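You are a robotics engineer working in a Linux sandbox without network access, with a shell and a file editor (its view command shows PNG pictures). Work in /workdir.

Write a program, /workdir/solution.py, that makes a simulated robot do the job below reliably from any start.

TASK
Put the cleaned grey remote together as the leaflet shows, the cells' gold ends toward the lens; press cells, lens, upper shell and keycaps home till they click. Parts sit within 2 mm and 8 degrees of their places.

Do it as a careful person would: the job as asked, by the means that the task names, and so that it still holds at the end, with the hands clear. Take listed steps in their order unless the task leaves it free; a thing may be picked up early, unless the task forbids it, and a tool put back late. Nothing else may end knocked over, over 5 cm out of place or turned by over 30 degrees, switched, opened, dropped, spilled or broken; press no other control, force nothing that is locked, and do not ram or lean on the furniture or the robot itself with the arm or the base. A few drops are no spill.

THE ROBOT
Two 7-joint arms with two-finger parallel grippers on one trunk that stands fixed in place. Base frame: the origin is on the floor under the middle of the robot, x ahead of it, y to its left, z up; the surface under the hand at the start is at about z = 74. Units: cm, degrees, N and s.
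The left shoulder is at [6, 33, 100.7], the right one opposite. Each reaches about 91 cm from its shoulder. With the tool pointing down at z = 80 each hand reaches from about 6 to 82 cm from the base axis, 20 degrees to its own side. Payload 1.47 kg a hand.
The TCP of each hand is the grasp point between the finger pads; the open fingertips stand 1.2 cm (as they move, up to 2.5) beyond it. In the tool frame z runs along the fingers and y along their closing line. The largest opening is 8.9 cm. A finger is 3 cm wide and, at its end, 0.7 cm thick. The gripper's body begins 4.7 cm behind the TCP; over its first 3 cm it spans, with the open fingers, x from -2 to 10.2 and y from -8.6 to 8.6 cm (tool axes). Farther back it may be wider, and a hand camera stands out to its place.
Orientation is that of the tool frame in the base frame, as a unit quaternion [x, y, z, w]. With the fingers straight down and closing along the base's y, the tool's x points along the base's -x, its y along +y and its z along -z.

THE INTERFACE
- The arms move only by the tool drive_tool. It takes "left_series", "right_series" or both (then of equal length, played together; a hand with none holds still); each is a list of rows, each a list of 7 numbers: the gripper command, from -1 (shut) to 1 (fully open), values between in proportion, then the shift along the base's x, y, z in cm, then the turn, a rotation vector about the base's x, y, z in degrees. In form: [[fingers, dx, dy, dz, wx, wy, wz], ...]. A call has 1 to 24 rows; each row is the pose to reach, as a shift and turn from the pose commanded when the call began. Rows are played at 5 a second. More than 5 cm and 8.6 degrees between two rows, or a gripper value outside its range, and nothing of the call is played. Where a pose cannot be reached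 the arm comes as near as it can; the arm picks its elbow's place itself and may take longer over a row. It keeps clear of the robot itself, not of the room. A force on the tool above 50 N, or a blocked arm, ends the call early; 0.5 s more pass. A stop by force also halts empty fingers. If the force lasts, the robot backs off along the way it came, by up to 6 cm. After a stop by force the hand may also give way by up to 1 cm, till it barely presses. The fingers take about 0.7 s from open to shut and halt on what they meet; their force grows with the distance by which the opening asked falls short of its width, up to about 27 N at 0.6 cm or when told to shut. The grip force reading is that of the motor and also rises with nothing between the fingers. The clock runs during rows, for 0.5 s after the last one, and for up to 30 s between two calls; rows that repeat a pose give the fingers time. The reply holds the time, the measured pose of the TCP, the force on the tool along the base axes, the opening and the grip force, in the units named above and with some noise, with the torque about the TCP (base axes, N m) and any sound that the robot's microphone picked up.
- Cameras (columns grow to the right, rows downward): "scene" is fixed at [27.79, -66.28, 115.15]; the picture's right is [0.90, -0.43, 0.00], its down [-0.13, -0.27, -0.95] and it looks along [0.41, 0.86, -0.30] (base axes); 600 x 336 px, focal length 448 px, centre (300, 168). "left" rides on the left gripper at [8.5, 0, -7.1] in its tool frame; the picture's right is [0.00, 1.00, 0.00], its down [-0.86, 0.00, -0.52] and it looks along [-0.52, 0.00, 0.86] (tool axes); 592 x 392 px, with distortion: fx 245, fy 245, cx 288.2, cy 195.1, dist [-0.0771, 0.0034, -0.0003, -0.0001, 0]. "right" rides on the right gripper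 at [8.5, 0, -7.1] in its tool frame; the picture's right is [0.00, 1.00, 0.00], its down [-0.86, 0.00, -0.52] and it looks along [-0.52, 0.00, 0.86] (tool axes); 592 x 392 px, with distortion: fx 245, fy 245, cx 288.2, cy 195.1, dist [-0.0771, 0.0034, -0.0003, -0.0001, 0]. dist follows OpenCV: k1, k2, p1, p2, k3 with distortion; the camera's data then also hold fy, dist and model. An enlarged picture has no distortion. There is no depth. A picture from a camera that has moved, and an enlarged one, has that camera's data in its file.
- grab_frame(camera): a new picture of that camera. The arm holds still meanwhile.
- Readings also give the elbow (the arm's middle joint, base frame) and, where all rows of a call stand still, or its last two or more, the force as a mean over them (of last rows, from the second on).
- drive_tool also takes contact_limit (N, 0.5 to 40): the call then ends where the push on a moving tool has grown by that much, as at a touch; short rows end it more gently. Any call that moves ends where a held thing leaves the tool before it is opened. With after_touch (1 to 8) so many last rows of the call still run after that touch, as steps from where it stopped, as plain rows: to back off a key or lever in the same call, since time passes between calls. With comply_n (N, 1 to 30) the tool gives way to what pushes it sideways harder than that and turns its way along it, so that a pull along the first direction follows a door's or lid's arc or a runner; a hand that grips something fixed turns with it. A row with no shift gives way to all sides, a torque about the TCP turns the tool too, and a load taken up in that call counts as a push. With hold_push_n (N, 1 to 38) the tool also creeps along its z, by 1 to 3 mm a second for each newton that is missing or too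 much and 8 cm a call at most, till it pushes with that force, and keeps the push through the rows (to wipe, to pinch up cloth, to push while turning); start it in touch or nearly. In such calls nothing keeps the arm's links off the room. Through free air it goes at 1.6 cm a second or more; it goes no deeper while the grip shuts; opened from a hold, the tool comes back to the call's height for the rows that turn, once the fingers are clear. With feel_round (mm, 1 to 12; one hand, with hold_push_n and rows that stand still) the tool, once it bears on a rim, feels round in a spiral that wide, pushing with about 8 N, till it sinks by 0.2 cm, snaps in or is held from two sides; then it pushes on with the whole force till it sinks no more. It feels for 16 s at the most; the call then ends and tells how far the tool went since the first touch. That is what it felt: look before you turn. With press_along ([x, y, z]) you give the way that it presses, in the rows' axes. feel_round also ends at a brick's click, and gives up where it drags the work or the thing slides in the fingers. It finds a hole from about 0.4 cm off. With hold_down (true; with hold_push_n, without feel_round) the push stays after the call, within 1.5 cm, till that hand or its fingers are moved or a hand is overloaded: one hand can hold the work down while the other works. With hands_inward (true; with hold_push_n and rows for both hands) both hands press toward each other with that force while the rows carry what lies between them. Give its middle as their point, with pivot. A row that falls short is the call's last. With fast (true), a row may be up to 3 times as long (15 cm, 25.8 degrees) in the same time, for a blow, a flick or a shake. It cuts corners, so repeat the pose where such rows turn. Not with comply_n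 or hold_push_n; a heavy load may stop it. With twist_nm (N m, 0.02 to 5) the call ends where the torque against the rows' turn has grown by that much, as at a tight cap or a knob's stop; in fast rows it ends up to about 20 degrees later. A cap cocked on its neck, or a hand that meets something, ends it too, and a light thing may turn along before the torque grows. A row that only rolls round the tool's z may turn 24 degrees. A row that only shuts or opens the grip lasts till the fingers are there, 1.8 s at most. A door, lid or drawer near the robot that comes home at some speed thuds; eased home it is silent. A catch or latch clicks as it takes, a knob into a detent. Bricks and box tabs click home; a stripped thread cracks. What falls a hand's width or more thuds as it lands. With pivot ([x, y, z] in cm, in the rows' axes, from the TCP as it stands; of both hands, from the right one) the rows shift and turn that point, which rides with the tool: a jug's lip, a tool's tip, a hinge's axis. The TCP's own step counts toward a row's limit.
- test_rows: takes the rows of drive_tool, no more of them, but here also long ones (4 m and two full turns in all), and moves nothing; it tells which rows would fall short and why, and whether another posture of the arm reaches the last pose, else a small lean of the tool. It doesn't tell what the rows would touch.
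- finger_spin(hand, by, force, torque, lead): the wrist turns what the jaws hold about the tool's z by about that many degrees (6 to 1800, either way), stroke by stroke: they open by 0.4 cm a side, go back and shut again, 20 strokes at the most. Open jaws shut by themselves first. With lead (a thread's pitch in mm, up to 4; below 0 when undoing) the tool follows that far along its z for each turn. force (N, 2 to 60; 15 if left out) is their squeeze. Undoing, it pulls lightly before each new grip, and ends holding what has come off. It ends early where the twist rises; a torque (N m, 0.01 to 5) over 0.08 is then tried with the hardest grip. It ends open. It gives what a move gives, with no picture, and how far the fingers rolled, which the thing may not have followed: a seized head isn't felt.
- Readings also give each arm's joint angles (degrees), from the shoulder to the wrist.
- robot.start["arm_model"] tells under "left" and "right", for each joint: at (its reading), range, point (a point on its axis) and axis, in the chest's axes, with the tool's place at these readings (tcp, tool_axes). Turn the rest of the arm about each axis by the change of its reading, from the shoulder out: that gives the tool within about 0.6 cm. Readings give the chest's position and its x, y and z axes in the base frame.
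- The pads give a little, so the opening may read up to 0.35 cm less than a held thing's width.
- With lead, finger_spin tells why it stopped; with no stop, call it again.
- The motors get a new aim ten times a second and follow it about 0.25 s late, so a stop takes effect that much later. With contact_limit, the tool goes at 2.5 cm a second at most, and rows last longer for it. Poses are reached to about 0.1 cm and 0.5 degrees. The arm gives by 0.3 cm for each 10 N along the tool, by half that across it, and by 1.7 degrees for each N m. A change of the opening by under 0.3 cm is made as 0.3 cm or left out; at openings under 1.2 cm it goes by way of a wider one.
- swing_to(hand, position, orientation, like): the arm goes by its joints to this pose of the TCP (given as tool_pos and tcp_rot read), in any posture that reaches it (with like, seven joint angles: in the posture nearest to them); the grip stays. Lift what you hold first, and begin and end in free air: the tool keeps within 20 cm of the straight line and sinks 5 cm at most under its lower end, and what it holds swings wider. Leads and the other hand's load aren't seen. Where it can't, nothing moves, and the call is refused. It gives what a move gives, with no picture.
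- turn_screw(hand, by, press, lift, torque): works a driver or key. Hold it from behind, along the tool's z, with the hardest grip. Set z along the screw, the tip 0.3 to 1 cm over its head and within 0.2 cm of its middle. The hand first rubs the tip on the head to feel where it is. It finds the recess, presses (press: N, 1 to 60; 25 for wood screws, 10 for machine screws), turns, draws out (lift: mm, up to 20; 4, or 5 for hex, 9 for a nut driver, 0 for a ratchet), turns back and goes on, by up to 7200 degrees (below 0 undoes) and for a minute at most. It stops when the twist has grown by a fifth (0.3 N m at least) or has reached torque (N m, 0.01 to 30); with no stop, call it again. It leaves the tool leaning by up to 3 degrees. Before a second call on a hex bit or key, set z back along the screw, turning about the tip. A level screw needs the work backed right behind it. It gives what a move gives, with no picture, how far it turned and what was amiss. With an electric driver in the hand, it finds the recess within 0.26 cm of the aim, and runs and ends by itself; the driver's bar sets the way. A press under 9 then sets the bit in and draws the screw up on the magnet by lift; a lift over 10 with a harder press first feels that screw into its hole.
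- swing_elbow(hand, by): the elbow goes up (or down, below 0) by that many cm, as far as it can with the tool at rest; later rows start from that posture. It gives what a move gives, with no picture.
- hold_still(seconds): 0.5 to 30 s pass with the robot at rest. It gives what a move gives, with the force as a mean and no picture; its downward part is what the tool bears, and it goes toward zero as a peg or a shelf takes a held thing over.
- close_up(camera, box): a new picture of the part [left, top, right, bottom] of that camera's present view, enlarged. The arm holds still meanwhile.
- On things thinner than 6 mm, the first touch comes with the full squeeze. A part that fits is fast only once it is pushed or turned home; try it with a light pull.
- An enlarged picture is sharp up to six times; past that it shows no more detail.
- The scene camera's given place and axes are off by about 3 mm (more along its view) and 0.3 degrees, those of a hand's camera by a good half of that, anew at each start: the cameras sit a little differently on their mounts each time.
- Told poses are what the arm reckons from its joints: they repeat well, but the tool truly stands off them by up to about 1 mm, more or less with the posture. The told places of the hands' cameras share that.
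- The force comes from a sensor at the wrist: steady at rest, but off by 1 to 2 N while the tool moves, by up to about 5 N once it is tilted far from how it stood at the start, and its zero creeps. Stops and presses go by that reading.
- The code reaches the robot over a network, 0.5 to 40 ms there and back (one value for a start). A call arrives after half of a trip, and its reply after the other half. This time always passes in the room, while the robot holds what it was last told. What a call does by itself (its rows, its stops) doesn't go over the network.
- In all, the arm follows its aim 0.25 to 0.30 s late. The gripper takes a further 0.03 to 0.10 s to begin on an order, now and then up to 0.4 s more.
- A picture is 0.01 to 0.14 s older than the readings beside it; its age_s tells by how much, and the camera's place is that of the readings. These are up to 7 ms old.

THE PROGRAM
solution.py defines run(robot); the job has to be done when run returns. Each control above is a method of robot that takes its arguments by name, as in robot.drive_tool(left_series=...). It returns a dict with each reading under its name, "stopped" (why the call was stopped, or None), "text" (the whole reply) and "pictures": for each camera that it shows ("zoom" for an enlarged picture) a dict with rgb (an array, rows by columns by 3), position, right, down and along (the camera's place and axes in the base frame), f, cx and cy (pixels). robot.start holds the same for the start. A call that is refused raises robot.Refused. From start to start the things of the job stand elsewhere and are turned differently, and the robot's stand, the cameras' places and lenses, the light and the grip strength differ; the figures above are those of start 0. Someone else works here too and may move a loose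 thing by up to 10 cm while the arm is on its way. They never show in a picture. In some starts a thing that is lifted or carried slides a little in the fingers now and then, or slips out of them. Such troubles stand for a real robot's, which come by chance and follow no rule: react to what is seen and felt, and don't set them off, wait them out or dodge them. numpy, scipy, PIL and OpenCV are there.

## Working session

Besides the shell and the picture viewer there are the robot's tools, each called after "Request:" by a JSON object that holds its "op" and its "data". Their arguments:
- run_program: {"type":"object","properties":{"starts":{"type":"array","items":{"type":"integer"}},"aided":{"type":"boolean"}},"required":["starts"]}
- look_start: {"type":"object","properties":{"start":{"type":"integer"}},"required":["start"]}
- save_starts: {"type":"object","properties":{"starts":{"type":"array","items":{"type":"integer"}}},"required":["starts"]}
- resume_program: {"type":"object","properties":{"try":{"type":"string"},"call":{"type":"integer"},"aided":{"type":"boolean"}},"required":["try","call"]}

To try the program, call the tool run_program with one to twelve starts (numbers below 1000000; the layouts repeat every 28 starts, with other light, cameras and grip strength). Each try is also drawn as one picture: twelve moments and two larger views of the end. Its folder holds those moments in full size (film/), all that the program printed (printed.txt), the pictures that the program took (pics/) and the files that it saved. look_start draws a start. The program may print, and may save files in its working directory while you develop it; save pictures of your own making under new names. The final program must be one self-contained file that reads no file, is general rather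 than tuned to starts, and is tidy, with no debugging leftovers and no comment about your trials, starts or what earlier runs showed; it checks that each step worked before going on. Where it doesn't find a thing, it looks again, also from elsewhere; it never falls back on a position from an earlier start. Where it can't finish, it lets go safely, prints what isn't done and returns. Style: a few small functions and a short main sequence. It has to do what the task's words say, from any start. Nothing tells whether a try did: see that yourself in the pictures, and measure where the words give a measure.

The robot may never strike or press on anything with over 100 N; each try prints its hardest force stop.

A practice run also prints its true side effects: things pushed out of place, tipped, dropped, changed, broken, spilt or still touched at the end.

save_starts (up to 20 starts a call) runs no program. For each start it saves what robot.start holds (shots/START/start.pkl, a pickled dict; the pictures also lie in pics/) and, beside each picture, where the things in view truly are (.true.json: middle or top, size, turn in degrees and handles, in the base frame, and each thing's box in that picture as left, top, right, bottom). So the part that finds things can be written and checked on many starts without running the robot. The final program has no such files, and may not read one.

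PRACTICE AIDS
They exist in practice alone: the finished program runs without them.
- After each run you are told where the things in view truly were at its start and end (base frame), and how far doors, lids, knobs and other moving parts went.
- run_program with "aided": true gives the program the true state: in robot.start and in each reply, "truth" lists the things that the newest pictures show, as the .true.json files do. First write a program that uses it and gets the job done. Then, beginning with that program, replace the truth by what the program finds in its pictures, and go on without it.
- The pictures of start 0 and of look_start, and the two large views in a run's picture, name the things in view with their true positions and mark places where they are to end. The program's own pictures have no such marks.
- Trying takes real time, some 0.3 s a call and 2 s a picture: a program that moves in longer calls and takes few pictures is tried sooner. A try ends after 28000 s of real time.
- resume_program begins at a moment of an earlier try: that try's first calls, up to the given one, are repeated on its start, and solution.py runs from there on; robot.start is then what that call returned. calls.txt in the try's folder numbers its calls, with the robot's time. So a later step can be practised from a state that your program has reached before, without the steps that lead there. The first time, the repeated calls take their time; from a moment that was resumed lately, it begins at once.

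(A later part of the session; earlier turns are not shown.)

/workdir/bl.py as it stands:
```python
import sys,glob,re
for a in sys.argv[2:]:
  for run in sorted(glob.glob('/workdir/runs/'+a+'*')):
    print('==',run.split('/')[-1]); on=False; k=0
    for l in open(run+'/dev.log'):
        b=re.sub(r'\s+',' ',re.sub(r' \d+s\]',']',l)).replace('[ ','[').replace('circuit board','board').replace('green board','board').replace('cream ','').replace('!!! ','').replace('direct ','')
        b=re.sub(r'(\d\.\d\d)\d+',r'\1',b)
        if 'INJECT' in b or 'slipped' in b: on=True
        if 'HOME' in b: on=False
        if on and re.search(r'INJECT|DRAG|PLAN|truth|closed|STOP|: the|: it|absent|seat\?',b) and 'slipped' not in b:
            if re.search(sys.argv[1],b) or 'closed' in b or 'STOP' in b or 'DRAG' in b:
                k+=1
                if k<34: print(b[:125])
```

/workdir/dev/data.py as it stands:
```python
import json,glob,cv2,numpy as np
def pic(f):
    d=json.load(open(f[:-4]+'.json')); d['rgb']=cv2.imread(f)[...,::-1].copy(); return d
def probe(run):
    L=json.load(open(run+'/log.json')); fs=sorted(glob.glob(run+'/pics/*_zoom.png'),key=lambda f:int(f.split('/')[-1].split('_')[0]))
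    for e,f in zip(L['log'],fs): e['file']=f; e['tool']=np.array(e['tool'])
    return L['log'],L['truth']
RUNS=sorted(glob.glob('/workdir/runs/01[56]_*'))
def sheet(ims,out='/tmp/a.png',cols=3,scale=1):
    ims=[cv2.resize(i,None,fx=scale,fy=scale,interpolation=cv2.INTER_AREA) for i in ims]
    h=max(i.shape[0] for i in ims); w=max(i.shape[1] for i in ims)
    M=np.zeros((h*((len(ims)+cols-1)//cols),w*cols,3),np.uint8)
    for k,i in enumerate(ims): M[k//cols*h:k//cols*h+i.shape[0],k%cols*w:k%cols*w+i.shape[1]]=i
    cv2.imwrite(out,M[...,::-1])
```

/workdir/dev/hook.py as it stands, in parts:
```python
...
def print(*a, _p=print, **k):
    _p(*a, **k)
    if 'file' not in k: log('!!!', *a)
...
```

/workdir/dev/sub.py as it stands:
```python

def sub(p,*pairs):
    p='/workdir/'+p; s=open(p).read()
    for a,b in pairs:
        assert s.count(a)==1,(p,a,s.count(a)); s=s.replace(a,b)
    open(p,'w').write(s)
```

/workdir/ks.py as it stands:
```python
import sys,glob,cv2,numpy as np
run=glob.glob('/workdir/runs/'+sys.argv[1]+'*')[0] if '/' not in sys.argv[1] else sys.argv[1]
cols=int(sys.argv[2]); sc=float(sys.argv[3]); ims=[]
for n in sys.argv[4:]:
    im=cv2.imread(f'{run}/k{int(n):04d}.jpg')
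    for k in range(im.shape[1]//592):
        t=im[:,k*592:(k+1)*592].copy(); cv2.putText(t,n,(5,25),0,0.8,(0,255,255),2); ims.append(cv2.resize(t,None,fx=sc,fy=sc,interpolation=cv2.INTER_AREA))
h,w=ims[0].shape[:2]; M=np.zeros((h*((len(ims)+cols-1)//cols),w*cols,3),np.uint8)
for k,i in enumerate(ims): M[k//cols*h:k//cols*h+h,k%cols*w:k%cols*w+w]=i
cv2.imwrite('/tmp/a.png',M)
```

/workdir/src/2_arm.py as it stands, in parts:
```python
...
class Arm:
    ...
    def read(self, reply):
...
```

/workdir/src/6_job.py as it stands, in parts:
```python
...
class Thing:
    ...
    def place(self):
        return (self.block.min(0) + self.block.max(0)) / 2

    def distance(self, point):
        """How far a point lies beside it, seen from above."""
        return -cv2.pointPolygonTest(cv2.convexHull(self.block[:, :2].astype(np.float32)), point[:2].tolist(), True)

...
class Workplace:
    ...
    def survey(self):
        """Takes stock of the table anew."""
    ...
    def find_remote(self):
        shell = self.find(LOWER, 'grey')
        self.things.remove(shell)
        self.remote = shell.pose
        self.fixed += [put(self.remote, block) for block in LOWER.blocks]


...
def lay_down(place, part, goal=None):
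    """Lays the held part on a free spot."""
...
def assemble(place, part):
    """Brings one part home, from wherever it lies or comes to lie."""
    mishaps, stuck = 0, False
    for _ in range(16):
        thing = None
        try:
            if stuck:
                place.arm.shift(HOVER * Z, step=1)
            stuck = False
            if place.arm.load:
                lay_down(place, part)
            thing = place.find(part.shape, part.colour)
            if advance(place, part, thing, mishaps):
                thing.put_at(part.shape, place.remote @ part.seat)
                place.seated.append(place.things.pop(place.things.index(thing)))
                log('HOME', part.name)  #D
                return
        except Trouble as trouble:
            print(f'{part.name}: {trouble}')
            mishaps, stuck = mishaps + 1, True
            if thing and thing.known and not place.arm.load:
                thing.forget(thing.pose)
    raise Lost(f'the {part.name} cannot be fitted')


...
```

```bash
cd /workdir && python3 lg.py 026_start177 | head -60; sed -n '1,200p' runs/026_start177/dev.log | cut -c1-200 | head -70
```

```text
== 026_start177
[62] PLAN cell right cost 11.5 w 4.35 direct False [0. -0. 2.13] tilts 0 8
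[84] PLAN cell right cost 10.8 w 4.35 direct False [0. -0. 2.13] tilts 0 8
[106] PLAN cell right cost 10.8 w 4.35 direct False [0. -0. 2.13] tilts 0 8
[130] PLAN cell right cost 10.8 w 4.35 direct False [0. -0. 2.13] tilts 0 8
[154] PLAN cell right cost 10.9 w 4.35 direct False [0. -0. 2.13] tilts 0 8
[176] PLAN cell right cost 10.9 w 4.35 direct False [0. -0. 2.13] tilts 0 8
[199] PLAN cell right cost 10.8 w 4.35 direct False [0. -0. 2.13] tilts 0 8
[221] PLAN cell right cost 10.8 w 4.35 direct False [0. -0. 2.13] tilts 0 8
[244] PLAN cell right cost 10.8 w 4.35 direct False [0. -0. 2.13] tilts 0 8
[269] PLAN cell right cost 10.9 w 4.35 direct False [0. -0. 2.13] tilts 0 8
[292] PLAN cell right cost 10.9 w 4.35 direct False [0. -0. 2.13] tilts 0 8
[318] PLAN cell right cost 10.8 w 4.35 direct False [0. -0. 2.13] tilts 0 8
[340] PLAN cell right cost 10.7 w 4.35 direct False [0. -0. 2.13] tilts 0 8
[362] PLAN cell right cost 10.8 w 4.35 direct False [0. -0. 2.13] tilts 0 8
[388] PLAN cell right cost 10.9 w 4.35 direct False [0. -0. 2.13] tilts 0 8
[410] PLAN cell right cost 10.8 w 4.35 direct False [0. -0. 2.13] tilts 0 8
[426] !!! the cell cannot be fitted; not done: cell, cell, lens, circuit board, key mat, upper shell, black keycap, red keycap, green keycap, blue keycap, yellow keycap, 
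[433] !!! seated 0 calls 433 robot s 567 real s 576
[25 24s] gauge left [ 0.15 -0.08 -0.19] [0.04 0.01 0.03] [182.26 199.   206.6 ]
[50 43s] gauge right [-0.15  0.19  0.56] [0.03 0.03 0.02] [154.08 160.66 160.46]
[50 43s] region [89.23 -7.   75.2 ] {'any': 718, 'teal': 2, 'wood': 8, 'green': 11, 'cream': 128, 'grey': 635}
[50 43s] region [61.98  5.02 75.2 ] {'any': 128, 'teal': 0, 'wood': 3, 'green': 0, 'cream': 51, 'grey': 89}
[50 43s] region [62.01 14.88 75.2 ] {'any': 106, 'teal': 0, 'wood': 0, 'green': 0, 'cream': 0, 'grey': 103}
[50 43s] region [62.1  23.14 75.2 ] {'any': 67, 'teal': 0, 'wood': 0, 'green': 64, 'cream': 0, 'grey': 0}
[50 43s] region [62.22 31.15 75.2 ] {'any': 67, 'teal': 0, 'wood': 0, 'green': 0, 'cream': 66, 'grey': 1}
[50 43s] spots cream[61.8  5. ]0.3 grey[61.8  5. ]0.1 grey[62. 15.]0.0 green[62.1 23.1]0.0 cream[62.1 31.1]0.0 black[70.2 -9.9]0.1 black[ 69.2 -26.1]0.4 black[ 59.1 -11.5]0.5 black[54.2 -2.2]2.1 blue[
[56 50s] big [17.6  5.8  2.4] [62.02  5.06 74.95] q 0.73 ev 698 146
[56 50s]    at [62.03  5.06 74.9 ] tilt 0
[62 56s] small gold [1.04 1.04 4.35] n 2 tilt 90 q 0.72 ev 274 -58
[62 56s]    truth black and gold cell [69.4, -9.4, 75.4] err [ 0.07 -0.04  0.02] tilt 0 90
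[62 56s] PLAN cell right cost 11.5 w 4.35 direct False [ 0.   -0.    2.13] tilts 0 8
[66 62s] relook [-0.01  0.01 -0.  ] q 0.64
[69 68s] descend [ 0.03 -0.04 -0.01] [0.  0.1 0.1] None
[70 69s] closed 4.43 [0.  0.1 0.1]
[76 80s] descend [0.02 0.01 0.04] [-0.1  0.   0.3] stopped in row 18 (right hand): the force on the tool changed by as much as was asked; the commanded pose now lies on the row's line, as far along as
[84 87s] small gold [1.04 1.04 4.35] n 2 tilt 90 q 0.68 ev 192 -95
[84 87s]    truth black and gold cell [43.0, -3.0, 74.5] err [0.1  0.03 0.02] tilt 14 90
[84 87s] PLAN cell right cost 10.8 w 4.35 direct False [ 0.   -0.    2.13] tilts 0 8
[88 92s] relook [-0.01 -0.02  0.  ] q 0.59
[91 98s] descend [-0.   -0.   -0.06] [-0.1  0.  -0.2] None
[92 100s] closed 4.43 [-0.1  0.  -0.1]
[98 110s] descend [ 0.01  0.01 -0.04] [-0.1  0.   0.3] stopped in row 18 (right hand): the force on the tool changed by as much as was asked; the commanded pose now lies on the row's line, as far alon
[106 118s] small gold [1.04 1.04 4.35] n 2 tilt 90 q 0.64 ev 147 -22
[106 118s]    truth black and gold cell [43.0, -3.0, 74.5] err [ 0.11 -0.01  0.02] tilt 22 90
[106 118s] PLAN cell right cost 10.8 w 4.35 direct False [ 0.   -0.    2.13] tilts 0 8
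[110 124s] relook [-0.03  0.01 -0.  ] q 0.63
[113 130s] descend [ 0.01 -0.01 -0.02] [-0.2  0.1  0.2] None
[114 131s] closed 4.43 [-0.2  0.   0. ]
[122 142s] descend [-0.05 -0.03  0.02] [-0.1 -0.2  0.2] stopped in row 17 (right hand): the force on the tool changed by as much as was asked; the commanded pose now lies on the row's line, as far alo
[130 150s] small gold [1.04 1.04 4.35] n 2 tilt 90 q 0.71 ev 210 9
[130 150s]    truth black and gold cell [43.0, 0.0, 74.5] err [ 0.05 -0.    0.02] tilt 36 90
[130 150s] PLAN cell right cost 10.8 w 4.35 direct False [ 0.   -0.    2.13] tilts 0 8
[134 155s] relook [-0.03 -0.    0.  ] q 0.71
[139 163s] descend [ 0.01 -0.01 -0.08] [-0.2  0.  -0.1] None
[140 165s] closed 4.43 [-0.1 -0.1  0. ]
[146 174s] descend [ 0.06 -0.03 -0.08] [0.1 0.  0.2] stopped in row 19 (right hand): the force on the tool changed by as much as was asked; the commanded pose now lies on the row's line, as far along 
[154 182s] small gold [1.04 1.04 4.35] n 2 tilt 90 q 0.68 ev 186 -15
[154 182s]    truth black and gold cell [43.1, 3.0, 74.5] err [ 0.03 -0.    0.02] tilt 45 90
[154 182s] PLAN cell right cost 10.9 w 4.35 direct False [ 0.   -0.    2.13] tilts 0 8
[158 187s] relook [-0.01 -0.01  0.  ] q 0.62
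[161 193s] descend [ 0.03 -0.01 -0.04] [-0.1  0.   0.2] None
[162 195s] closed 4.43 [-0.2  0.   0. ]
[168 205s] descend [ 0.02 -0.03 -0.01] [-0.1  0.1  0.4] stopped in row 19 (right hand): the force on the tool changed by as much as was asked; the commanded pose now lies on the row's line, as far alo
[176 212s] small gold [1.04 1.04 4.35] n 2 tilt 90 q 0.69 ev 197 28
[176 212s]    truth black and gold cell [43.0, 6.0, 74.5] err [ 0.05 -0.06  0.02] tilt 59 90
[176 212s] PLAN cell right cost 10.9 w 4.35 direct False [ 0.   -0.    2.13] tilts 0 8
[180 218s] relook [ 0.01  0.   -0.  ] q 0.77
[184 224s] descend [-0.   -0.01  0.02] [-0.2  0.   0.1] None
[185 225s] closed 4.43 [-0.1 -0.1  0.1]
[191 235s] descend [0.02 0.03 0.02] [ 0.1 -0.1  0.5] stopped in row 18 (right hand): the force on the tool changed by as much as was asked; the commanded pose now lies on the row's line, as far along 
[199 243s] small gold [1.04 1.04 4.35] n 2 tilt 90 q 0.70 ev 211 25
[199 243s]    truth black and gold cell [43.0, 6.0, 74.5] err [0.07 0.01 0.02] tilt 67 90
[199 243s] PLAN cell right cost 10.8 w 4.35 direct False [ 0.   -0.    2.13] tilts 0 8
[203 249s] relook [-0.02  0.03  0.  ] q 0.77
[206 255s] descend [-0.02 -0.01  0.01] [ 0.  -0.1  0.2] None
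[207 257s] closed 4.43 [ 0.  -0.1  0.1]
[213 267s] descend [-0.05 -0.    0.02] [-0.1 -0.1  0.4] stopped in row 17 (right hand): the force on the tool changed by as much as was asked; the commanded pose now lies on the row's line, as far alo
[221 274s] small gold [1.04 1.04 4.35] n 2 tilt 90 q 0.74 ev 245 55
[221 274s]    truth black and gold cell [43.0, 6.0, 74.5] err [0.05 0.01 0.02] tilt 81 90
[221 274s] PLAN cell right cost 10.8 w 4.35 direct False [ 0.   -0.    2.13] tilts 0 8
[225 280s] relook [-0.  0.  0.] q 0.74
[228 286s] descend [ 0.03 -0.    0.05] [-0.1 -0.1 -0.1] None
[229 287s] closed 4.43 [ 0.  -0.1 -0.1]
[236 298s] descend [ 0.02 -0.03  0.05] [ 0.  -0.1  0.4] stopped in row 18 (right hand): the force on the tool changed by as much as was asked; the commanded pose now lies on the row's line, as far alo
[244 305s] small gold [1.04 1.04 4.35] n 2 tilt 90 q 0.72 ev 211 23
[244 305s]    truth black and gold cell [43.0, 5.9, 74.5] err [0.05 0.   0.02] tilt 90 90
[244 305s] PLAN cell right cost 10.8 w 4.35 direct False [ 0.   -0.    2.13] tilts 0 8
[248 310s] relook [-0.03  0.01  0.  ] q 0.70
```

```bash
cd /workdir && python3 lg.py 026_start170 026_start171 026_start174 026_start179 026_start183 026_start189 026_start191; python3 st.py 026
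```

```text
== 026_start170
[418] absent gold [69.14 -22.22 75.62]
[418] PLAN green keycap right cost 23.9 w 3.6 direct False [-0.6 -0. 2.28] tilts 7 62
[444] PLAN green keycap right cost 12.9 w 3.6 direct False [-1. -0. 1.98] tilts 0 62
[784] PLAN white keycap right cost 14.6 w 1.6 direct False [-1. 0. 2.05] tilts 0 62
[854] !!! seated 16 calls 854 robot s 1078 real s 1383
== 026_start171
[154] PLAN lens right cost 24.6 w 2.0 direct False [-1. -0. 2.27] tilts 0 62
[187]  n 4 tilt 90 q 0.77 ev 355 295 truth dark red lens [39.9, 23.8, 74.4] err [-0.03 0.05 -0. ] tilt 90 90
[187] PLAN lens right cost 15.3 w 2.0 direct False [-1. 0. 2.5] tilts 7 62
[337] key mat shorts 0.31 0.27
[466] absent green [51.14 31.34 75.62]
[479] absent gold [71.8 -14.56 75.62]
[479] PLAN green keycap right cost 14.9 w 3.6 direct False [-1. -0. 1.98] tilts 0 62
[845] !!! seated 16 calls 845 robot s 1069 real s 1384
== 026_start174
[731] !!! seated 16 calls 731 robot s 936 real s 1290
== 026_start179
[148] PLAN lens right cost 13.2 w 0.8 direct False [-0.6 0. 2.25] tilts 8 59
[433] in hand [0. 0.01 0.03] q 0.62 [0.02 0.01 -0.02] pitch -0.8 q 0.68
[761] !!! seated 16 calls 761 robot s 979 real s 1287
== 026_start183
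[154] PLAN lens right cost 16.6 w 2.0 direct False [-1. 0. 2.5] tilts 8 62
[165] REFUSED swing [44.3 -2.5 -33.3 146.4 9.8 32.6 113.5] [56.31 37.52 -0. 138.54 0. -58.06 0. ] [37.87 14.81 82.23]
[595] absent white [49.02 2.01 75.62]
[692] PLAN white keycap right cost 23.6 w 1.6 direct False [-0.6 0. 2.35] tilts 7 62
[724] PLAN white keycap right cost 13.2 w 1.6 direct False [-1. 0. 2.05] tilts 0 62
[840] survey
[886] !!! seated 16 calls 886 robot s 1118 real s 1431
== 026_start189
[156] PLAN lens right cost 12.2 w 0.8 direct False [0. 0. 2.63] tilts 1 15
[262] big [15. 4.4 0.2] [62.08 15.12 76.43] q 0.77 ev 343 157 truth green circuit board [62.0, 14.9, 76.5] err [0.08 0.22 -0.07] tilt 0 1
[512] absent yellow [58.92 7. 75.62]
[552] survey
[816] !!! seated 16 calls 816 robot s 1008 real s 1274
== 026_start191
[143] PLAN lens right cost 16.0 w 2.0 direct False [-1.2 0. 2.5] tilts 7 62
[355] STOP swing_to stopped (left hand): the held thing left the tool; the commanded pose is now the measured one
[355] !!! black keycap: it slipped out of the fingers
[370] absent black [55.1 7.12 75.62]
[410] survey
[439] PLAN black keycap left cost 18.7 w 1.6 direct False [-1. 0. 2.27] tilts 45 15
[898] !!! seated 16 calls 898 robot s 1114 real s 1420
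big q big [15.   4.4  0.2 14 med 0.79 0.73@171:290 0.73@174:231 0.73@179:252 0.75@170:234
big q big [15.   4.4  0.3 14 med 0.81 0.76@179:288 0.77@183:297 0.78@183:264 0.79@174:271
big q big [17.6  5.8  1.5 7 med 0.86 0.84@183:303 0.85@170:279 0.85@179:294 0.86@174:277
big q big [17.6  5.8  2.4 8 med 0.75 0.71@179:56 0.73@177:56 0.74@171:56 0.74@191:56
hand q cap 70 med 0.81 0.62@174:411 0.62@179:354 0.68@179:433 0.71@179:386
hand q cell 14 med 0.86 0.76@170:83 0.77@171:83 0.77@189:122 0.79@191:126
hand q circuit 7 med 0.71 0.69@189:251 0.70@174:217 0.71@170:221 0.71@171:278
hand q key 8 med 0.82 0.72@179:277 0.79@171:317 0.81@171:323 0.81@183:284
hand q lens 7 med 0.87 0.85@171:236 0.85@174:168 0.85@191:186 0.87@179:194
hand q upper 7 med 0.86 0.82@183:318 0.85@179:309 0.86@170:297 0.86@171:359
relook off cap 78 med -0.04 -0.16@191:445 -0.16@189:567 -0.15@189:390 -0.13@179:377
relook off cell 30 med -0.03 -0.16@189:114 -0.11@183:75 -0.08@174:69 -0.07@179:107
relook off circuit 7 med -0.08 -0.16@191:220 -0.13@174:202 -0.09@183:234 -0.08@179:226
relook off key 7 med -0.04 -0.09@189:275 -0.07@191:260 -0.06@183:271 -0.04@171:303
relook off lens 13 med -0.05 -0.16@189:190 -0.13@171:158 -0.12@179:184 -0.09@171:191
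relook off upper 7 med -0.04 -0.09@191:297 -0.08@179:301 -0.08@183:310 -0.04@171:350
relook q cap 78 med 0.83 0.62@171:644 0.65@189:608 0.66@174:441 0.66@174:478
relook q cell 30 med 0.77 0.59@177:88 0.61@177:322 0.62@177:158 0.63@177:110
relook q circuit 7 med 0.76 0.74@179:226 0.75@174:202 0.75@189:236 0.76@170:208
relook q key 7 med 0.87 0.83@179:265 0.84@183:271 0.86@171:303 0.87@174:244
relook q lens 13 med 0.78 0.67@183:188 0.69@179:152 0.71@171:191 0.71@179:184
relook q upper 7 med 0.86 0.80@183:310 0.85@179:301 0.85@191:297 0.86@171:350
remote off cap 71 med -0.09 -0.19@191:511 -0.18@191:472 -0.18@189:564 -0.17@191:346
remote off cell 14 med -0.07 -0.12@179:104 -0.11@171:103 -0.09@191:115 -0.08@174:109
remote off circuit 7 med -0.12 -0.20@191:217 -0.16@174:199 -0.15@189:233 -0.12@171:262
remote off key 7 med -0.10 -0.16@174:241 -0.14@191:257 -0.11@189:272 -0.10@171:300
remote off lens 7 med -0.14 -0.17@189:187 -0.16@171:225 -0.15@174:157 -0.14@191:173
remote off upper 7 med -0.09 -0.16@174:281 -0.15@189:309 -0.15@191:294 -0.09@171:347
remote q cap 71 med 0.87 0.69@183:346 0.72@174:322 0.72@179:342 0.74@183:850
remote q cell 14 med 0.76 0.67@179:104 0.69@170:121 0.69@191:115 0.71@171:103
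remote q circuit 7 med 0.75 0.66@189:233 0.70@179:223 0.72@183:231 0.75@171:262
remote q key 7 med 0.82 0.78@189:272 0.81@179:262 0.81@191:257 0.82@171:300
remote q lens 7 med 0.66 0.56@191:173 0.62@179:179 0.62@183:185 0.66@171:225
remote q upper 7 med 0.79 0.71@179:298 0.75@183:307 0.77@171:347 0.79@174:281
small q black 16 med 0.79 0.13@191:416 0.13@191:425 0.14@191:419 0.16@191:428
small q blue 7 med 0.88 0.79@174:434 0.85@179:461 0.86@183:467 0.88@170:515
small q gold 34 med 0.73 0.20@170:415 0.25@170:410 0.29@171:154 0.32@171:151
small q green 10 med 0.88 0.81@171:476 0.84@170:444 0.85@179:414 0.86@170:402
small q orange 7 med 0.84 0.80@191:678 0.82@179:548 0.83@171:637 0.84@174:514
small q red 23 med 0.84 0.72@171:184 0.72@191:169 0.74@171:181 0.75@171:219
small q white 33 med 0.90 0.24@183:795 0.29@183:800 0.86@179:631 0.87@191:854
small q yellow 7 med 0.82 0.76@179:504 0.81@170:558 0.81@189:558 0.82@171:598
```

```bash
cd /workdir && python3 ks.py 026_start177 2 1 56 && grep -h region runs/02[1-6]*/dev.log | grep -v "'any': [0-9][0-9][0-9], 'teal': [0-9]*, 'wood': [0-9]*, 'green': [0-9]*, 'cream': [0-9]*, 'grey': [3-9][0-9][0-9]" | grep "^\[5[0-9] " | awk '{print}' | python3 -c "
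import sys,re
rows=[]
for l in sys.stdin:
    d=eval(l[l.index('{'):]); rows.append([d[k] for k in ('any','green','cream','grey')])
import numpy as np
r=np.array(rows)
for name,m in (('lower',(r[:,0]>117)&(r[:,0]<200)),('upper',(r[:,0]>90)&(r[:,0]<=117)),('board',(r[:,0]<=90)&(r[:,1]>25)),('keymat',(r[:,0]<=90)&(r[:,1]<=25)&(r[:,0]>40)),('other',(r[:,0]<=40)|(r[:,0]>=200))):
    print(name,m.sum())
    if m.any(): print(np.percentile(r[m],[0,10,50,90,100],axis=0).T.round())
"
```

```text
lower 18
[[123. 124. 128. 129. 130.]
 [  0.   0.   0.   0.   0.]
 [  2.   2.   4.  13.  51.]
 [ 86.  91.  97. 102. 102.]]
upper 19
[[ 94. 102. 105. 107. 108.]
 [  0.   0.   0.   0.   0.]
 [  0.   0.   0.   2.  94.]
 [  0. 101. 103. 106. 106.]]
board 18
[[63. 64. 66. 69. 69.]
 [59. 60. 62. 64. 64.]
 [ 0.  0.  0.  0.  0.]
 [ 0.  0.  0.  0.  0.]]
keymat 22
[[56. 65. 70. 73. 84.]
 [ 0.  0.  0.  0.  0.]
 [51. 64. 67. 70. 84.]
 [ 0.  0.  1.  3.  4.]]
other 4
[[   5.    5.   10.  754. 1072.]
 [   0.    0.    0.    7.   10.]
 [   5.    5.    9.  128.  178.]
 [   0.    0.    3.  683.  973.]]
```

View /tmp/a.png

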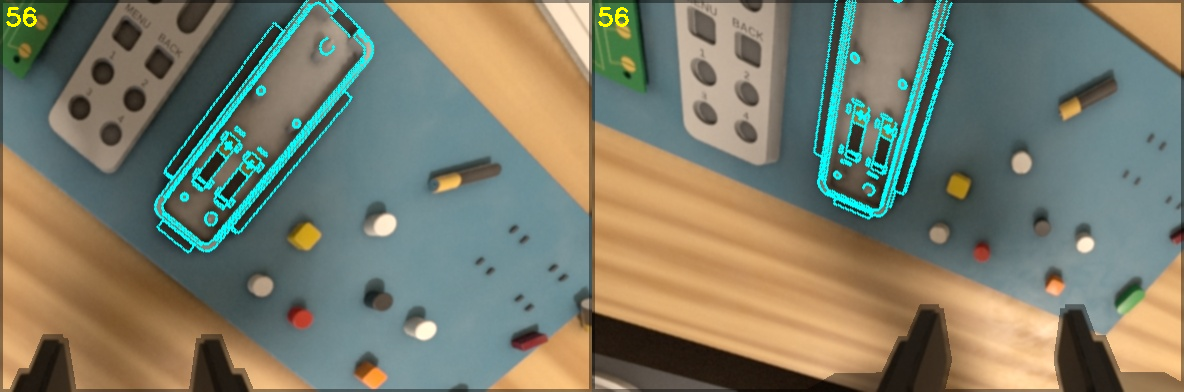

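```bash
cd /workdir && grep region runs/0[12]*/dev.log | grep "\[5[0-9] " | python3 -c "
import sys,re
for l in sys.stdin:
    try: d=eval(l[l.index('{'):])
    except: continue
    if 'cream' in d and 'grey' in d and (d['any']>88 and d['any']<300 and d['cream']>8 or d['any']<=88 and d['grey']>8): print(l.strip()[5:170])
"; ls runs | wc -l; cat dev/replay.py | head -60; cat dev/off.py
```

```text
022_start154/dev.log:[50 43s] region [62.06  4.9  75.2 ] {'any': 128, 'teal': 0, 'wood': 2, 'green': 0, 'cream': 14, 'grey': 102}
025_start154/dev.log:[50 43s] region [62.06  4.9  75.2 ] {'any': 128, 'teal': 0, 'wood': 2, 'green': 0, 'cream': 13, 'grey': 102}
026_start170/dev.log:[50 45s] region [67.02 10.03 75.2 ] {'any': 129, 'teal': 0, 'wood': 2, 'green': 0, 'cream': 13, 'grey': 86}
026_start171/dev.log:[50 42s] region [ 85.13 -47.26  75.2 ] {'any': 94, 'teal': 0, 'wood': 0, 'green': 0, 'cream': 94, 'grey': 0}
026_start177/dev.log:[50 43s] region [61.98  5.02 75.2 ] {'any': 128, 'teal': 0, 'wood': 3, 'green': 0, 'cream': 51, 'grey': 89}
70
exec(open('/workdir/dev/sets.py').read())
SH={'cell':CELL,'lens':LENS,'circuit':BOARD,'key':KEY_MAT,'upper':UPPER,'black':ROUND,'red':ROUND,'white':ROUND,'green':LONG,'blue':LONG,'yellow':SQUARE,'orange':SQUARE}
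def events(run):
    d=glob.glob('/workdir/runs/'+run+'*')[0]; V=runviews(run); remote=None; step=0
    for l in open(d+'/dev.log'):
        m=re.match(r'\[(\d+) \S+ +(.*)',l)
        if not m: continue
        n,b=int(m[1]),m[2]
        if b.startswith('at ') and remote is None: remote=pose([float(x) for x in b[b.index('[')+1:b.index(']')].split()])
        if b.startswith('pressed True') or (b.startswith('check')): step+=1
        if b.startswith('PLAN'): sh=SH[b.split()[1]]
        for k in ('in hand','remote'):
            if b.startswith(k): yield k,n,V[n],sh,step,remote,b
def remote_view(v,sh,step,remote):
    hidden=[put(v.tool@inv(v.grip),sh.points)]; seated=[put(remote@p.seat,p.shape.points) for p in STEPS[:step]]
    shape,guess=(UPPER,remote@STEPS[5].seat) if step>5 else (LOWER,remote)
    return v.without(hidden+seated[6 if step>5 else 0:]),shape,guess
import sys,glob,time; sys.path.insert(0,'/workdir/dev')
from data import *
for f in sorted(glob.glob('/workdir/src/*.py')): exec(compile(open(f).read(),f,'exec'))
np.set_printoptions(precision=3,suppress=True,linewidth=190)
class A:
    def __init__(s,side): s.side=side; s.camera=CAMERA+0.; s.gain=np.full(3,1/220,np.float32)
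def load(run):
    L,T=probe(run); arms={s:A(s) for s in SHOULDER}; V=[]
    for e in L:
        a=arms[e['side']]; a.tool=e['tool']; a.opening=e['opening']; v=View(pic(e['file']),a,np.array(e['point'])); v.tag=e['tag']; v.point=np.array(e['point']); V.append(v)
    return arms,V,T
def draw(v,items=(),box=None,scale=1,gam=0.7):
    im=(255*np.clip(v.rgb/np.percentile(v.rgb,99.7),0,1)**gam).astype(np.uint8)
    im[v.clear==0]//=2
    im=cv2.resize(im,None,fx=scale,fy=scale,interpolation=cv2.INTER_CUBIC)
    for edges,fr in items:
        P,_=edges(v,fr)
        for u in (v.project(put(fr,P))+.5)*scale-.5:
            if abs(u).max()<5000: cv2.circle(im,tuple(np.round(u).astype(int).tolist()),0 if scale<2 else 1,(0,255,255),-1)
    if box is not None:
        c=(v.project(box[0])*scale).astype(int); r=box[1]; im=cv2.copyMakeBorder(im,r,r,r,r,0); c=np.clip(c,0,np.array(im.shape[1::-1])-2*r); im=im[c[1]:c[1]+2*r,c[0]:c[0]+2*r]
    return im.copy()
import pickle
def guess_point(P,p):
    d=np.array(P['along'])+np.array(P['right'])*(296-P['cx'])/P['f']+np.array(P['down'])*(196-P['cy'])/P['f']
    return np.array(P['position'])+d*(75.3-P['position'][2])/d[2]
def runviews(run):
    run=glob.glob('/workdir/runs/'+run+'*')[0]; P=pickle.load(open(run+'/pics.pkl','rb'))
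    fs=sorted(glob.glob(run+'/pics/*_zoom.png'),key=lambda f:int(f.split('/')[-1].split('_')[0]))
    cams={}
    class L(dict):
        def __missing__(s,n):
            k=[p['n'] for p in P].index(n); p=P[k]; a=A(p['side']); a.tool=p['tool']; a.opening=p['opening']
            last=[q for q in P if q['side']==p['side']][-1]; a.camera=cams.get(p['side'],CAMERA); a.gain=last['gain']
            P_=pic(fs[k]); v=View(P_,a,p['point'] if 'point' in p else guess_point(P_,p)); v.grip=p['load']; v.truth=p['truth']; s[n]=v; return v
    V=L(); V.ns=[p['n'] for p in P]
    for side in SHOULDER: cams[side]=gauge([V[p['n']] for p in P[:20] if p['side']==side and V[p['n']].f>700])
    V.clear(); return V
def aimed(w,point):
    sight=(np.array(point)-w.eye)@w.axes; w.scale=w.f/sight[2]; w.aim=unit(np.array([np.cross(Y, sight), np.cross(sight, np.cross(Y, sight)), sight])).T; return w
def gauge(vs): return CAMERA-np.median([fit([aimed(v.from_hand(),[1,0,1])],finger_edges,np.eye(4),[.3]*3+[.01]*3,(.45,),1e-4).pose[:3,3] for v in vs],0)
log=compare=keep=lambda *a:None
```

```bash
cd /workdir && cat > /tmp/e.py <<'EOF'
exec(open('dev/sub.py').read())
sub('src/6_job.py',
("""        self.things.remove(shell)
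        self.remote = shell.pose
""","""        self.things = [thing for thing in self.things if thing.distance(shell.place) > 0]
        self.remote = shell.pose
"""),
("""    for _ in range(16):
        thing = None
""","""    for attempt in range(1, 19):
        thing = None
"""),
("""                lay_down(place, part)
            thing = place.find""","""                lay_down(place, part)
            if attempt % 7 == 0:
                place.survey()
            thing = place.find"""))
EOF
python3 /tmp/e.py && ./build.sh dev/inject.py
```

```text
1475 solution.py
```

Request:
{"op": "run_program", "data": {"starts": [177,140,152,154,156,160], "aided": true}}

```text
start 177: the program ran to its end; ended at 1300 s after 1045 calls; force stops 0; side effects: none; picture: runs/027_start177/film.png
truly, at the start (base frame, cm): green circuit board middle [62.0, 23.0, 75.7], turned -90.0 degrees; cream key mat middle [62.0, 31.0, 75.7], turned -90.0 degrees; black and gold cell middle [69.4, -9.4, 75.4], turned 52.0 degrees; black and gold cell middle [69.0, -26.7, 75.2], turned 178.0 degrees; dark red lens middle [64.4, -24.2, 75.3], turned 156.0 degrees; upper remote shell middle [62.0, 14.8, 75.6], turned -90.0 degrees; round red keycap middle [54.0, -7.5, 75.5], turned -90.0 degrees; round black keycap middle [59.0, -11.5, 75.5], turned -90.0 degrees; long blue keycap middle [73.0, 24.8, 75.5], turned 91.0 degrees; long green keycap middle [56.1, -24.4, 75.5], turned -97.0 degrees; square orange keycap middle [54.0, -16.0, 75.5], turned -90.0 degrees; square yellow keycap middle [59.0, -3.0, 75.5], turned -90.0 degrees; round white keycap middle [54.0, -3.0, 75.5], turned -90.0 degrees; round white keycap middle [63.2, -7.0, 75.5], turned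 -90.0 degrees; round white keycap middle [59.5, -16.0, 75.5], turned -90.0 degrees; round white keycap middle [73.8, -21.8, 75.5], turned -30.0 degrees
truly, at the end (base frame, cm): green circuit board middle [62.0, 4.9, 76.5], turned -90.0 degrees; cream key mat middle [61.9, 4.9, 76.7], turned -90.0 degrees; black and gold cell middle [59.0, 6.1, 75.7], turned -90.0 degrees; dark red lens middle [70.4, 5.0, 75.6], turned 90.0 degrees; upper remote shell middle [62.0, 5.0, 76.9], turned -90.0 degrees; round red keycap middle [68.9, 6.4, 77.9], turned -67.0 degrees; round black keycap middle [68.9, 3.6, 77.9], turned -80.0 degrees; long blue keycap middle [65.2, 6.4, 77.9], turned 90.0 degrees; long green keycap middle [65.2, 3.6, 77.9], turned -90.0 degrees; square orange keycap middle [61.1, 6.4, 77.9], turned -90.0 degrees; square yellow keycap middle [61.1, 3.6, 77.9], turned -90.0 degrees; round white keycap middle [55.5, 6.4, 77.9], turned -111.0 degrees; round white keycap middle [58.3, 6.4, 77.9], turned -90.0 degrees; round white keycap middle [55.5, 3.6, 77.9], turned -90.0 degrees; round white keycap middle [58.3, 3.6, 77.9], turned -53.0 degrees; lower remote shell middle [62.0, 5.0, 75.9], turned -90.0 degrees
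cell: it slipped out of the fingers
cell: it slipped out of the fingers
cell: the fingers met something on their way down
circuit board: it slipped out of the fingers
circuit board: it slipped out of the fingers
key mat: it slipped out of the fingers
upper shell: it slipped out of the fingers
orange keycap: it slipped out of the fingers
seated 16 calls 1045 robot s 1300 real s 1569

start 140: the program ran to its end; ended at 1248 s after 976 calls; force stops 0; side effects: none; picture: runs/027_start140/film.png
truly, at the start (base frame, cm): green circuit board middle [67.0, 28.0, 75.7], turned -90.0 degrees; cream key mat middle [67.0, 36.0, 75.7], turned -90.0 degrees; black and gold cell middle [80.1, -18.5, 75.1], turned -95.0 degrees; black and gold cell middle [75.2, -15.3, 75.4], turned 76.0 degrees; dark red lens middle [76.6, -21.9, 74.4], turned -167.0 degrees; upper remote shell middle [67.0, 19.8, 75.6], turned -90.0 degrees; round red keycap middle [59.0, -2.5, 75.5], turned -90.0 degrees; round black keycap middle [64.0, -6.5, 75.5], turned -90.0 degrees; long blue keycap middle [78.4, 13.0, 75.5], turned -169.0 degrees; long green keycap middle [66.8, -19.0, 75.5], turned 36.0 degrees; square orange keycap middle [59.0, -11.0, 75.5], turned -90.0 degrees; square yellow keycap middle [64.0, 2.0, 75.5], turned -90.0 degrees; round white keycap middle [59.0, 2.0, 75.5], turned -90.0 degrees; round white keycap middle [68.2, -2.0, 75.5], turned -90.0 degrees; round white keycap middle [64.5, -11.0, 75.5], turned -90.0 degrees; round white keycap middle [71.3, -2.9, 75.5], turned -84.0 degrees
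truly, at the end (base frame, cm): green circuit board middle [66.9, 9.9, 76.5], turned -90.0 degrees; cream key mat middle [67.0, 9.9, 76.7], turned -90.0 degrees; black and gold cell middle [64.0, 8.9, 75.7], turned -90.0 degrees; black and gold cell middle [64.0, 11.1, 75.7], turned -90.0 degrees; dark red lens middle [75.4, 10.0, 75.6], turned -90.0 degrees; upper remote shell middle [67.0, 10.0, 76.9], turned -90.0 degrees; round red keycap middle [73.9, 11.4, 77.9], turned -72.0 degrees; round black keycap middle [73.9, 8.6, 77.9], turned -71.0 degrees; long blue keycap middle [70.2, 11.4, 77.9], turned 90.0 degrees; long green keycap middle [70.2, 8.6, 77.9], turned 90.0 degrees; square orange keycap middle [66.1, 11.4, 77.9], turned -90.0 degrees; square yellow keycap middle [66.1, 8.6, 77.9], turned -90.0 degrees; round white keycap middle [60.5, 11.3, 77.9], turned -84.0 degrees; round white keycap middle [63.3, 8.5, 77.9], turned -73.0 degrees; round white keycap middle [60.5, 8.5, 77.9], turned -94.0 degrees; round white keycap middle [63.3, 11.3, 77.9], turned -75.0 degrees
cell: it slipped out of the fingers
circuit board: it slipped out of the fingers
key mat: it slipped out of the fingers
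key mat: it slipped out of the fingers
key mat: it slipped out of the fingers
upper shell: it slipped out of the fingers
upper shell: it slipped out of the fingers
seated 16 calls 976 robot s 1248 real s 1504

start 152: the program ran to its end; ended at 1186 s after 948 calls; force stops 0; side effects: none; picture: runs/027_start152/film.png
truly, at the start (base frame, cm): green circuit board middle [62.0, 33.0, 75.7], turned -90.0 degrees; cream key mat middle [62.0, 41.0, 75.7], turned -90.0 degrees; black and gold cell middle [71.3, -9.2, 75.4], turned 92.0 degrees; black and gold cell middle [53.3, -15.4, 75.4], turned 5.0 degrees; dark red lens middle [56.4, -15.1, 75.3], turned 105.0 degrees; upper remote shell middle [62.0, 24.8, 75.6], turned -90.0 degrees; round red keycap middle [54.0, 2.5, 75.5], turned -90.0 degrees; round black keycap middle [59.0, -1.5, 75.5], turned -90.0 degrees; long blue keycap middle [66.9, 3.6, 75.5], turned -167.0 degrees; long green keycap middle [70.8, 3.6, 75.5], turned -153.0 degrees; square orange keycap middle [54.0, -6.0, 75.5], turned -90.0 degrees; square yellow keycap middle [59.0, 7.0, 75.5], turned -90.0 degrees; round white keycap middle [54.0, 7.0, 75.5], turned -90.0 degrees; round white keycap middle [63.2, 3.0, 75.5], turned -90.0 degrees; round white keycap middle [59.5, -6.0, 75.5], turned -90.0 degrees; round white keycap middle [72.6, -2.0, 75.5], turned 118.0 degrees
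truly, at the end (base frame, cm): green circuit board middle [61.9, 15.0, 76.5], turned -90.0 degrees; cream key mat middle [61.9, 14.9, 76.7], turned -90.0 degrees; black and gold cell middle [59.0, 13.9, 75.7], turned -90.0 degrees; dark red lens middle [70.4, 15.0, 75.6], turned 89.0 degrees; upper remote shell middle [62.0, 15.0, 76.9], turned -90.0 degrees; round red keycap middle [68.9, 16.4, 77.9], turned -68.0 degrees; round black keycap middle [68.9, 13.6, 77.9], turned -75.0 degrees; long blue keycap middle [65.2, 16.4, 77.9], turned -90.0 degrees; long green keycap middle [65.2, 13.6, 77.9], turned 90.0 degrees; square orange keycap middle [61.1, 16.4, 77.9], turned -90.0 degrees; square yellow keycap middle [61.1, 13.6, 77.9], turned 0.0 degrees; round white keycap middle [55.5, 16.4, 77.9], turned -80.0 degrees; round white keycap middle [58.3, 16.4, 77.9], turned -76.0 degrees; round white keycap middle [58.3, 13.6, 77.9], turned -61.0 degrees; round white keycap middle [55.5, 13.6, 77.9], turned 112.0 degrees
cell: it slipped out of the fingers
circuit board: it slipped out of the fingers
key mat: it slipped out of the fingers
upper shell: it slipped out of the fingers
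green keycap: it slipped out of the fingers
yellow keycap: it no longer lies where it was
seated 16 calls 947 robot s 1186 real s 1452

start 154: the program ran to its end; ended at 1387 s after 1096 calls; force stops 0; side effects: none; picture: runs/027_start154/film.png
truly, at the start (base frame, cm): green circuit board middle [62.0, 23.0, 75.7], turned -90.0 degrees; cream key mat middle [62.0, 31.0, 75.7], turned -90.0 degrees; black and gold cell middle [71.2, -25.6, 75.4], turned -2.0 degrees; black and gold cell middle [65.2, -24.0, 75.4], turned 131.0 degrees; dark red lens middle [72.1, -19.4, 75.3], turned 51.0 degrees; upper remote shell middle [62.0, 14.8, 75.6], turned -90.0 degrees; round red keycap middle [54.0, -7.5, 75.5], turned -90.0 degrees; round black keycap middle [59.0, -11.5, 75.5], turned -90.0 degrees; long blue keycap middle [73.2, -8.2, 75.5], turned -10.0 degrees; long green keycap middle [53.9, -24.9, 75.5], turned 3.0 degrees; square orange keycap middle [54.0, -16.0, 75.5], turned -90.0 degrees; square yellow keycap middle [59.0, -3.0, 75.5], turned -90.0 degrees; round white keycap middle [54.0, -3.0, 75.5], turned -90.0 degrees; round white keycap middle [63.2, -7.0, 75.5], turned -90.0 degrees; round white keycap middle [59.5, -16.0, 75.5], turned -90.0 degrees; round white keycap middle [67.9, -19.6, 75.5], turned -86.0 degrees
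truly, at the end (base frame, cm): green circuit board middle [61.9, 5.0, 76.5], turned -90.0 degrees; cream key mat middle [61.9, 5.0, 76.7], turned -90.0 degrees; black and gold cell middle [59.0, 3.9, 75.7], turned -90.0 degrees; black and gold cell middle [59.0, 6.1, 75.7], turned -90.0 degrees; dark red lens middle [70.4, 5.0, 75.6], turned 90.0 degrees; upper remote shell middle [62.0, 5.0, 76.9], turned -90.0 degrees; round red keycap middle [68.9, 6.4, 77.9], turned -112.0 degrees; round black keycap middle [68.9, 3.6, 77.9], turned -86.0 degrees; long blue keycap middle [65.2, 6.4, 77.9], turned -90.0 degrees; long green keycap middle [65.2, 3.6, 77.9], turned 90.0 degrees; square orange keycap middle [61.1, 6.4, 77.9], turned 0.0 degrees; square yellow keycap middle [61.1, 3.6, 77.9], turned -90.0 degrees; round white keycap middle [59.7, 5.1, 78.4], turned 48.0 degrees; round white keycap middle [58.3, 6.4, 77.9], turned -91.0 degrees; round white keycap middle [55.5, 6.4, 77.9], turned -97.0 degrees; round white keycap middle [58.3, 3.6, 77.9], turned -109.0 degrees
circuit board: it slipped out of the fingers
key mat: it slipped out of the fingers
upper shell: it slipped out of the fingers
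red keycap: it no longer lies where it was
blue keycap: it slipped out of the fingers
white keycap: it slipped out of the fingers
a part is nowhere to be seen; not done: white keycap
seated 15 calls 1096 robot s 1387 real s 1642

start 156: the program ran to its end; ended at 1458 s after 1162 calls; force stops 0; side effects: none; picture: runs/027_start156/film.png
truly, at the start (base frame, cm): green circuit board middle [62.0, 13.0, 75.7], turned -90.0 degrees; cream key mat middle [62.0, 21.0, 75.7], turned -90.0 degrees; black and gold cell middle [57.7, -33.2, 75.4], turned -143.0 degrees; black and gold cell middle [70.2, -12.3, 75.4], turned -46.0 degrees; dark red lens middle [52.8, -35.9, 75.3], turned 153.0 degrees; upper remote shell middle [62.0, 4.8, 75.6], turned -90.0 degrees; round red keycap middle [54.0, -17.5, 75.5], turned -90.0 degrees; round black keycap middle [59.0, -21.5, 75.5], turned -90.0 degrees; long blue keycap middle [71.8, -17.4, 75.5], turned -117.0 degrees; long green keycap middle [73.3, -29.4, 75.5], turned 82.0 degrees; square orange keycap middle [54.0, -26.0, 75.5], turned -90.0 degrees; square yellow keycap middle [59.0, -13.0, 75.5], turned -90.0 degrees; round white keycap middle [54.0, -13.0, 75.5], turned -90.0 degrees; round white keycap middle [63.2, -17.0, 75.5], turned -90.0 degrees; round white keycap middle [59.5, -26.0, 75.5], turned -90.0 degrees; round white keycap middle [66.0, -34.3, 75.5], turned -157.0 degrees
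truly, at the end (base frame, cm): green circuit board middle [61.9, -5.0, 76.5], turned -90.0 degrees; cream key mat middle [61.9, -5.0, 76.7], turned -90.0 degrees; black and gold cell middle [59.0, -6.1, 75.7], turned -90.0 degrees; black and gold cell middle [59.0, -3.9, 75.7], turned -90.0 degrees; dark red lens middle [70.4, -5.0, 75.6], turned 89.0 degrees; upper remote shell middle [62.0, -5.0, 76.9], turned -90.0 degrees; round red keycap middle [68.9, -3.6, 77.9], turned -88.0 degrees; round black keycap middle [68.9, -6.4, 77.9], turned -13.0 degrees; long blue keycap middle [65.2, -3.6, 77.9], turned -90.0 degrees; long green keycap middle [65.2, -6.4, 77.9], turned 90.0 degrees; square orange keycap middle [61.1, -3.6, 77.9], turned -90.0 degrees; square yellow keycap middle [61.1, -6.4, 77.9], turned -90.0 degrees; round white keycap middle [55.5, -6.4, 77.9], turned 38.0 degrees; round white keycap middle [58.3, -3.6, 77.9], turned -99.0 degrees; round white keycap middle [58.3, -6.4, 77.9], turned -78.0 degrees; round white keycap middle [55.5, -3.6, 77.9], turned -134.0 degrees
lens: it slipped out of the fingers
circuit board: it slipped out of the fingers
key mat: it slipped out of the fingers
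upper shell: it slipped out of the fingers
black keycap: it slipped out of the fingers
white keycap: it slipped out of the fingers
seated 16 calls 1160 robot s 1458 real s 1688

start 160: the program ran to its end; ended at 1120 s after 898 calls; force stops 0; side effects: none; picture: runs/027_start160/film.png
truly, at the start (base frame, cm): green circuit board middle [62.0, 28.0, 75.7], turned -90.0 degrees; cream key mat middle [62.0, 36.0, 75.7], turned -90.0 degrees; black and gold cell middle [72.1, -12.3, 75.4], turned 24.0 degrees; black and gold cell middle [50.9, -20.0, 75.4], turned 75.0 degrees; dark red lens middle [59.3, -19.4, 75.3], turned -144.0 degrees; upper remote shell middle [62.0, 19.8, 75.6], turned -90.0 degrees; round red keycap middle [54.0, -2.5, 75.5], turned -90.0 degrees; round black keycap middle [59.0, -6.5, 75.5], turned -90.0 degrees; long blue keycap middle [68.0, 2.0, 75.5], turned -90.0 degrees; long green keycap middle [65.1, -20.1, 75.5], turned 134.0 degrees; square orange keycap middle [54.0, -11.0, 75.5], turned -90.0 degrees; square yellow keycap middle [59.0, 2.0, 75.5], turned -90.0 degrees; round white keycap middle [54.0, 2.0, 75.5], turned -90.0 degrees; round white keycap middle [63.2, -2.0, 75.5], turned -90.0 degrees; round white keycap middle [59.5, -11.0, 75.5], turned -90.0 degrees; round white keycap middle [72.7, -4.9, 75.5], turned -36.0 degrees
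truly, at the end (base frame, cm): green circuit board middle [61.9, 10.0, 76.5], turned -90.0 degrees; cream key mat middle [61.9, 9.9, 76.7], turned -90.0 degrees; black and gold cell middle [59.0, 8.9, 75.8], turned -90.0 degrees; black and gold cell middle [59.0, 11.1, 75.7], turned -90.0 degrees; dark red lens middle [70.4, 10.0, 75.6], turned -86.0 degrees; upper remote shell middle [62.0, 10.0, 76.9], turned -90.0 degrees; round red keycap middle [68.9, 11.4, 77.9], turned 120.0 degrees; round black keycap middle [68.9, 8.6, 77.9], turned -72.0 degrees; long blue keycap middle [65.2, 11.4, 77.9], turned -90.0 degrees; long green keycap middle [65.2, 8.6, 77.9], turned 90.0 degrees; square orange keycap middle [61.1, 11.4, 77.9], turned -89.0 degrees; square yellow keycap middle [61.1, 8.6, 77.9], turned -90.0 degrees; round white keycap middle [58.3, 11.4, 77.9], turned -67.0 degrees; round white keycap middle [55.5, 8.6, 77.9], turned -95.0 degrees; round white keycap middle [55.5, 11.4, 77.9], turned -99.0 degrees; round white keycap middle [58.3, 8.6, 77.9], turned -50.0 degrees
circuit board: it slipped out of the fingers
key mat: it slipped out of the fingers
upper shell: it slipped out of the fingers
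red keycap: it slipped out of the fingers
seated 16 calls 898 robot s 1120 real s 1428
```

```bash
cd /workdir && python3 bl.py 'board|upper|mat' 027 | cut -c1-130 | grep -E "==|INJECT|DRAG|STOP|: the|: it" ; grep -n "INJECT white" runs/027_start154/dev.log
```

```text
== 027_start140
[315] INJECT board 0.28 [0.61 13.19 4.51] yaw 90 
[402] STOP swing_to stopped (left hand): the held thing left the tool; the commanded pose is now the measured one 
[487] INJECT upper shell 0.13 [0.06 8.38 4.39] yaw 0 
[512] STOP drive_tool stopped in row 1 (left hand): the held thing left the tool; the commanded pose is now the measured one 
== 027_start152
[244] INJECT board 0.72 [0.04 0.02 5.16] yaw 25 
[302] INJECT key mat 0.84 [-0.01 26.2 4.28] yaw 76 
[365] INJECT upper shell 0.78 [0.23 2.4 5.29] yaw 0 
== 027_start154
[211] INJECT board 0.17 [0.51 15.14 4.56] yaw 90 
[282] INJECT key mat 0.35 [1.57 17.45 4.72] yaw 90 
[336] INJECT upper shell 0.37 [0.32 6.36 4.78] yaw 0 
== 027_start156
[262] INJECT board 0.78 [-0.02 17.79 4.26] yaw 70 
[324] INJECT key mat 1.00 [0.01 0.2 5.26] yaw 90 
[384] INJECT upper shell 0.46 [0.34 5.1 4.78] yaw 0 
== 027_start160
[220] INJECT board 0.81 [0.01 0.02 5.13] yaw 17 
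[281] INJECT key mat 0.25 [1.09 19.74 4.55] yaw 90 
[341] INJECT upper shell 0.11 [0.01 8.55 4.46] yaw 0 
== 027_start177
[401] INJECT board 0.28 [0.07 0.05 5.05] yaw 65 
[425] STOP drive_tool stopped in row 4 (left hand): the held thing left the tool; the commanded pose is now the measured one 
[486] INJECT key mat 0.23 [0.04 25.88 4.3 ] yaw 21 
[548] INJECT upper shell 0.69 [0.25 3.05 5.12] yaw 0 
256:[784 1016s] !!! INJECT white keycap 0.93 [-3.99 -1.84  6.34] yaw 164
```

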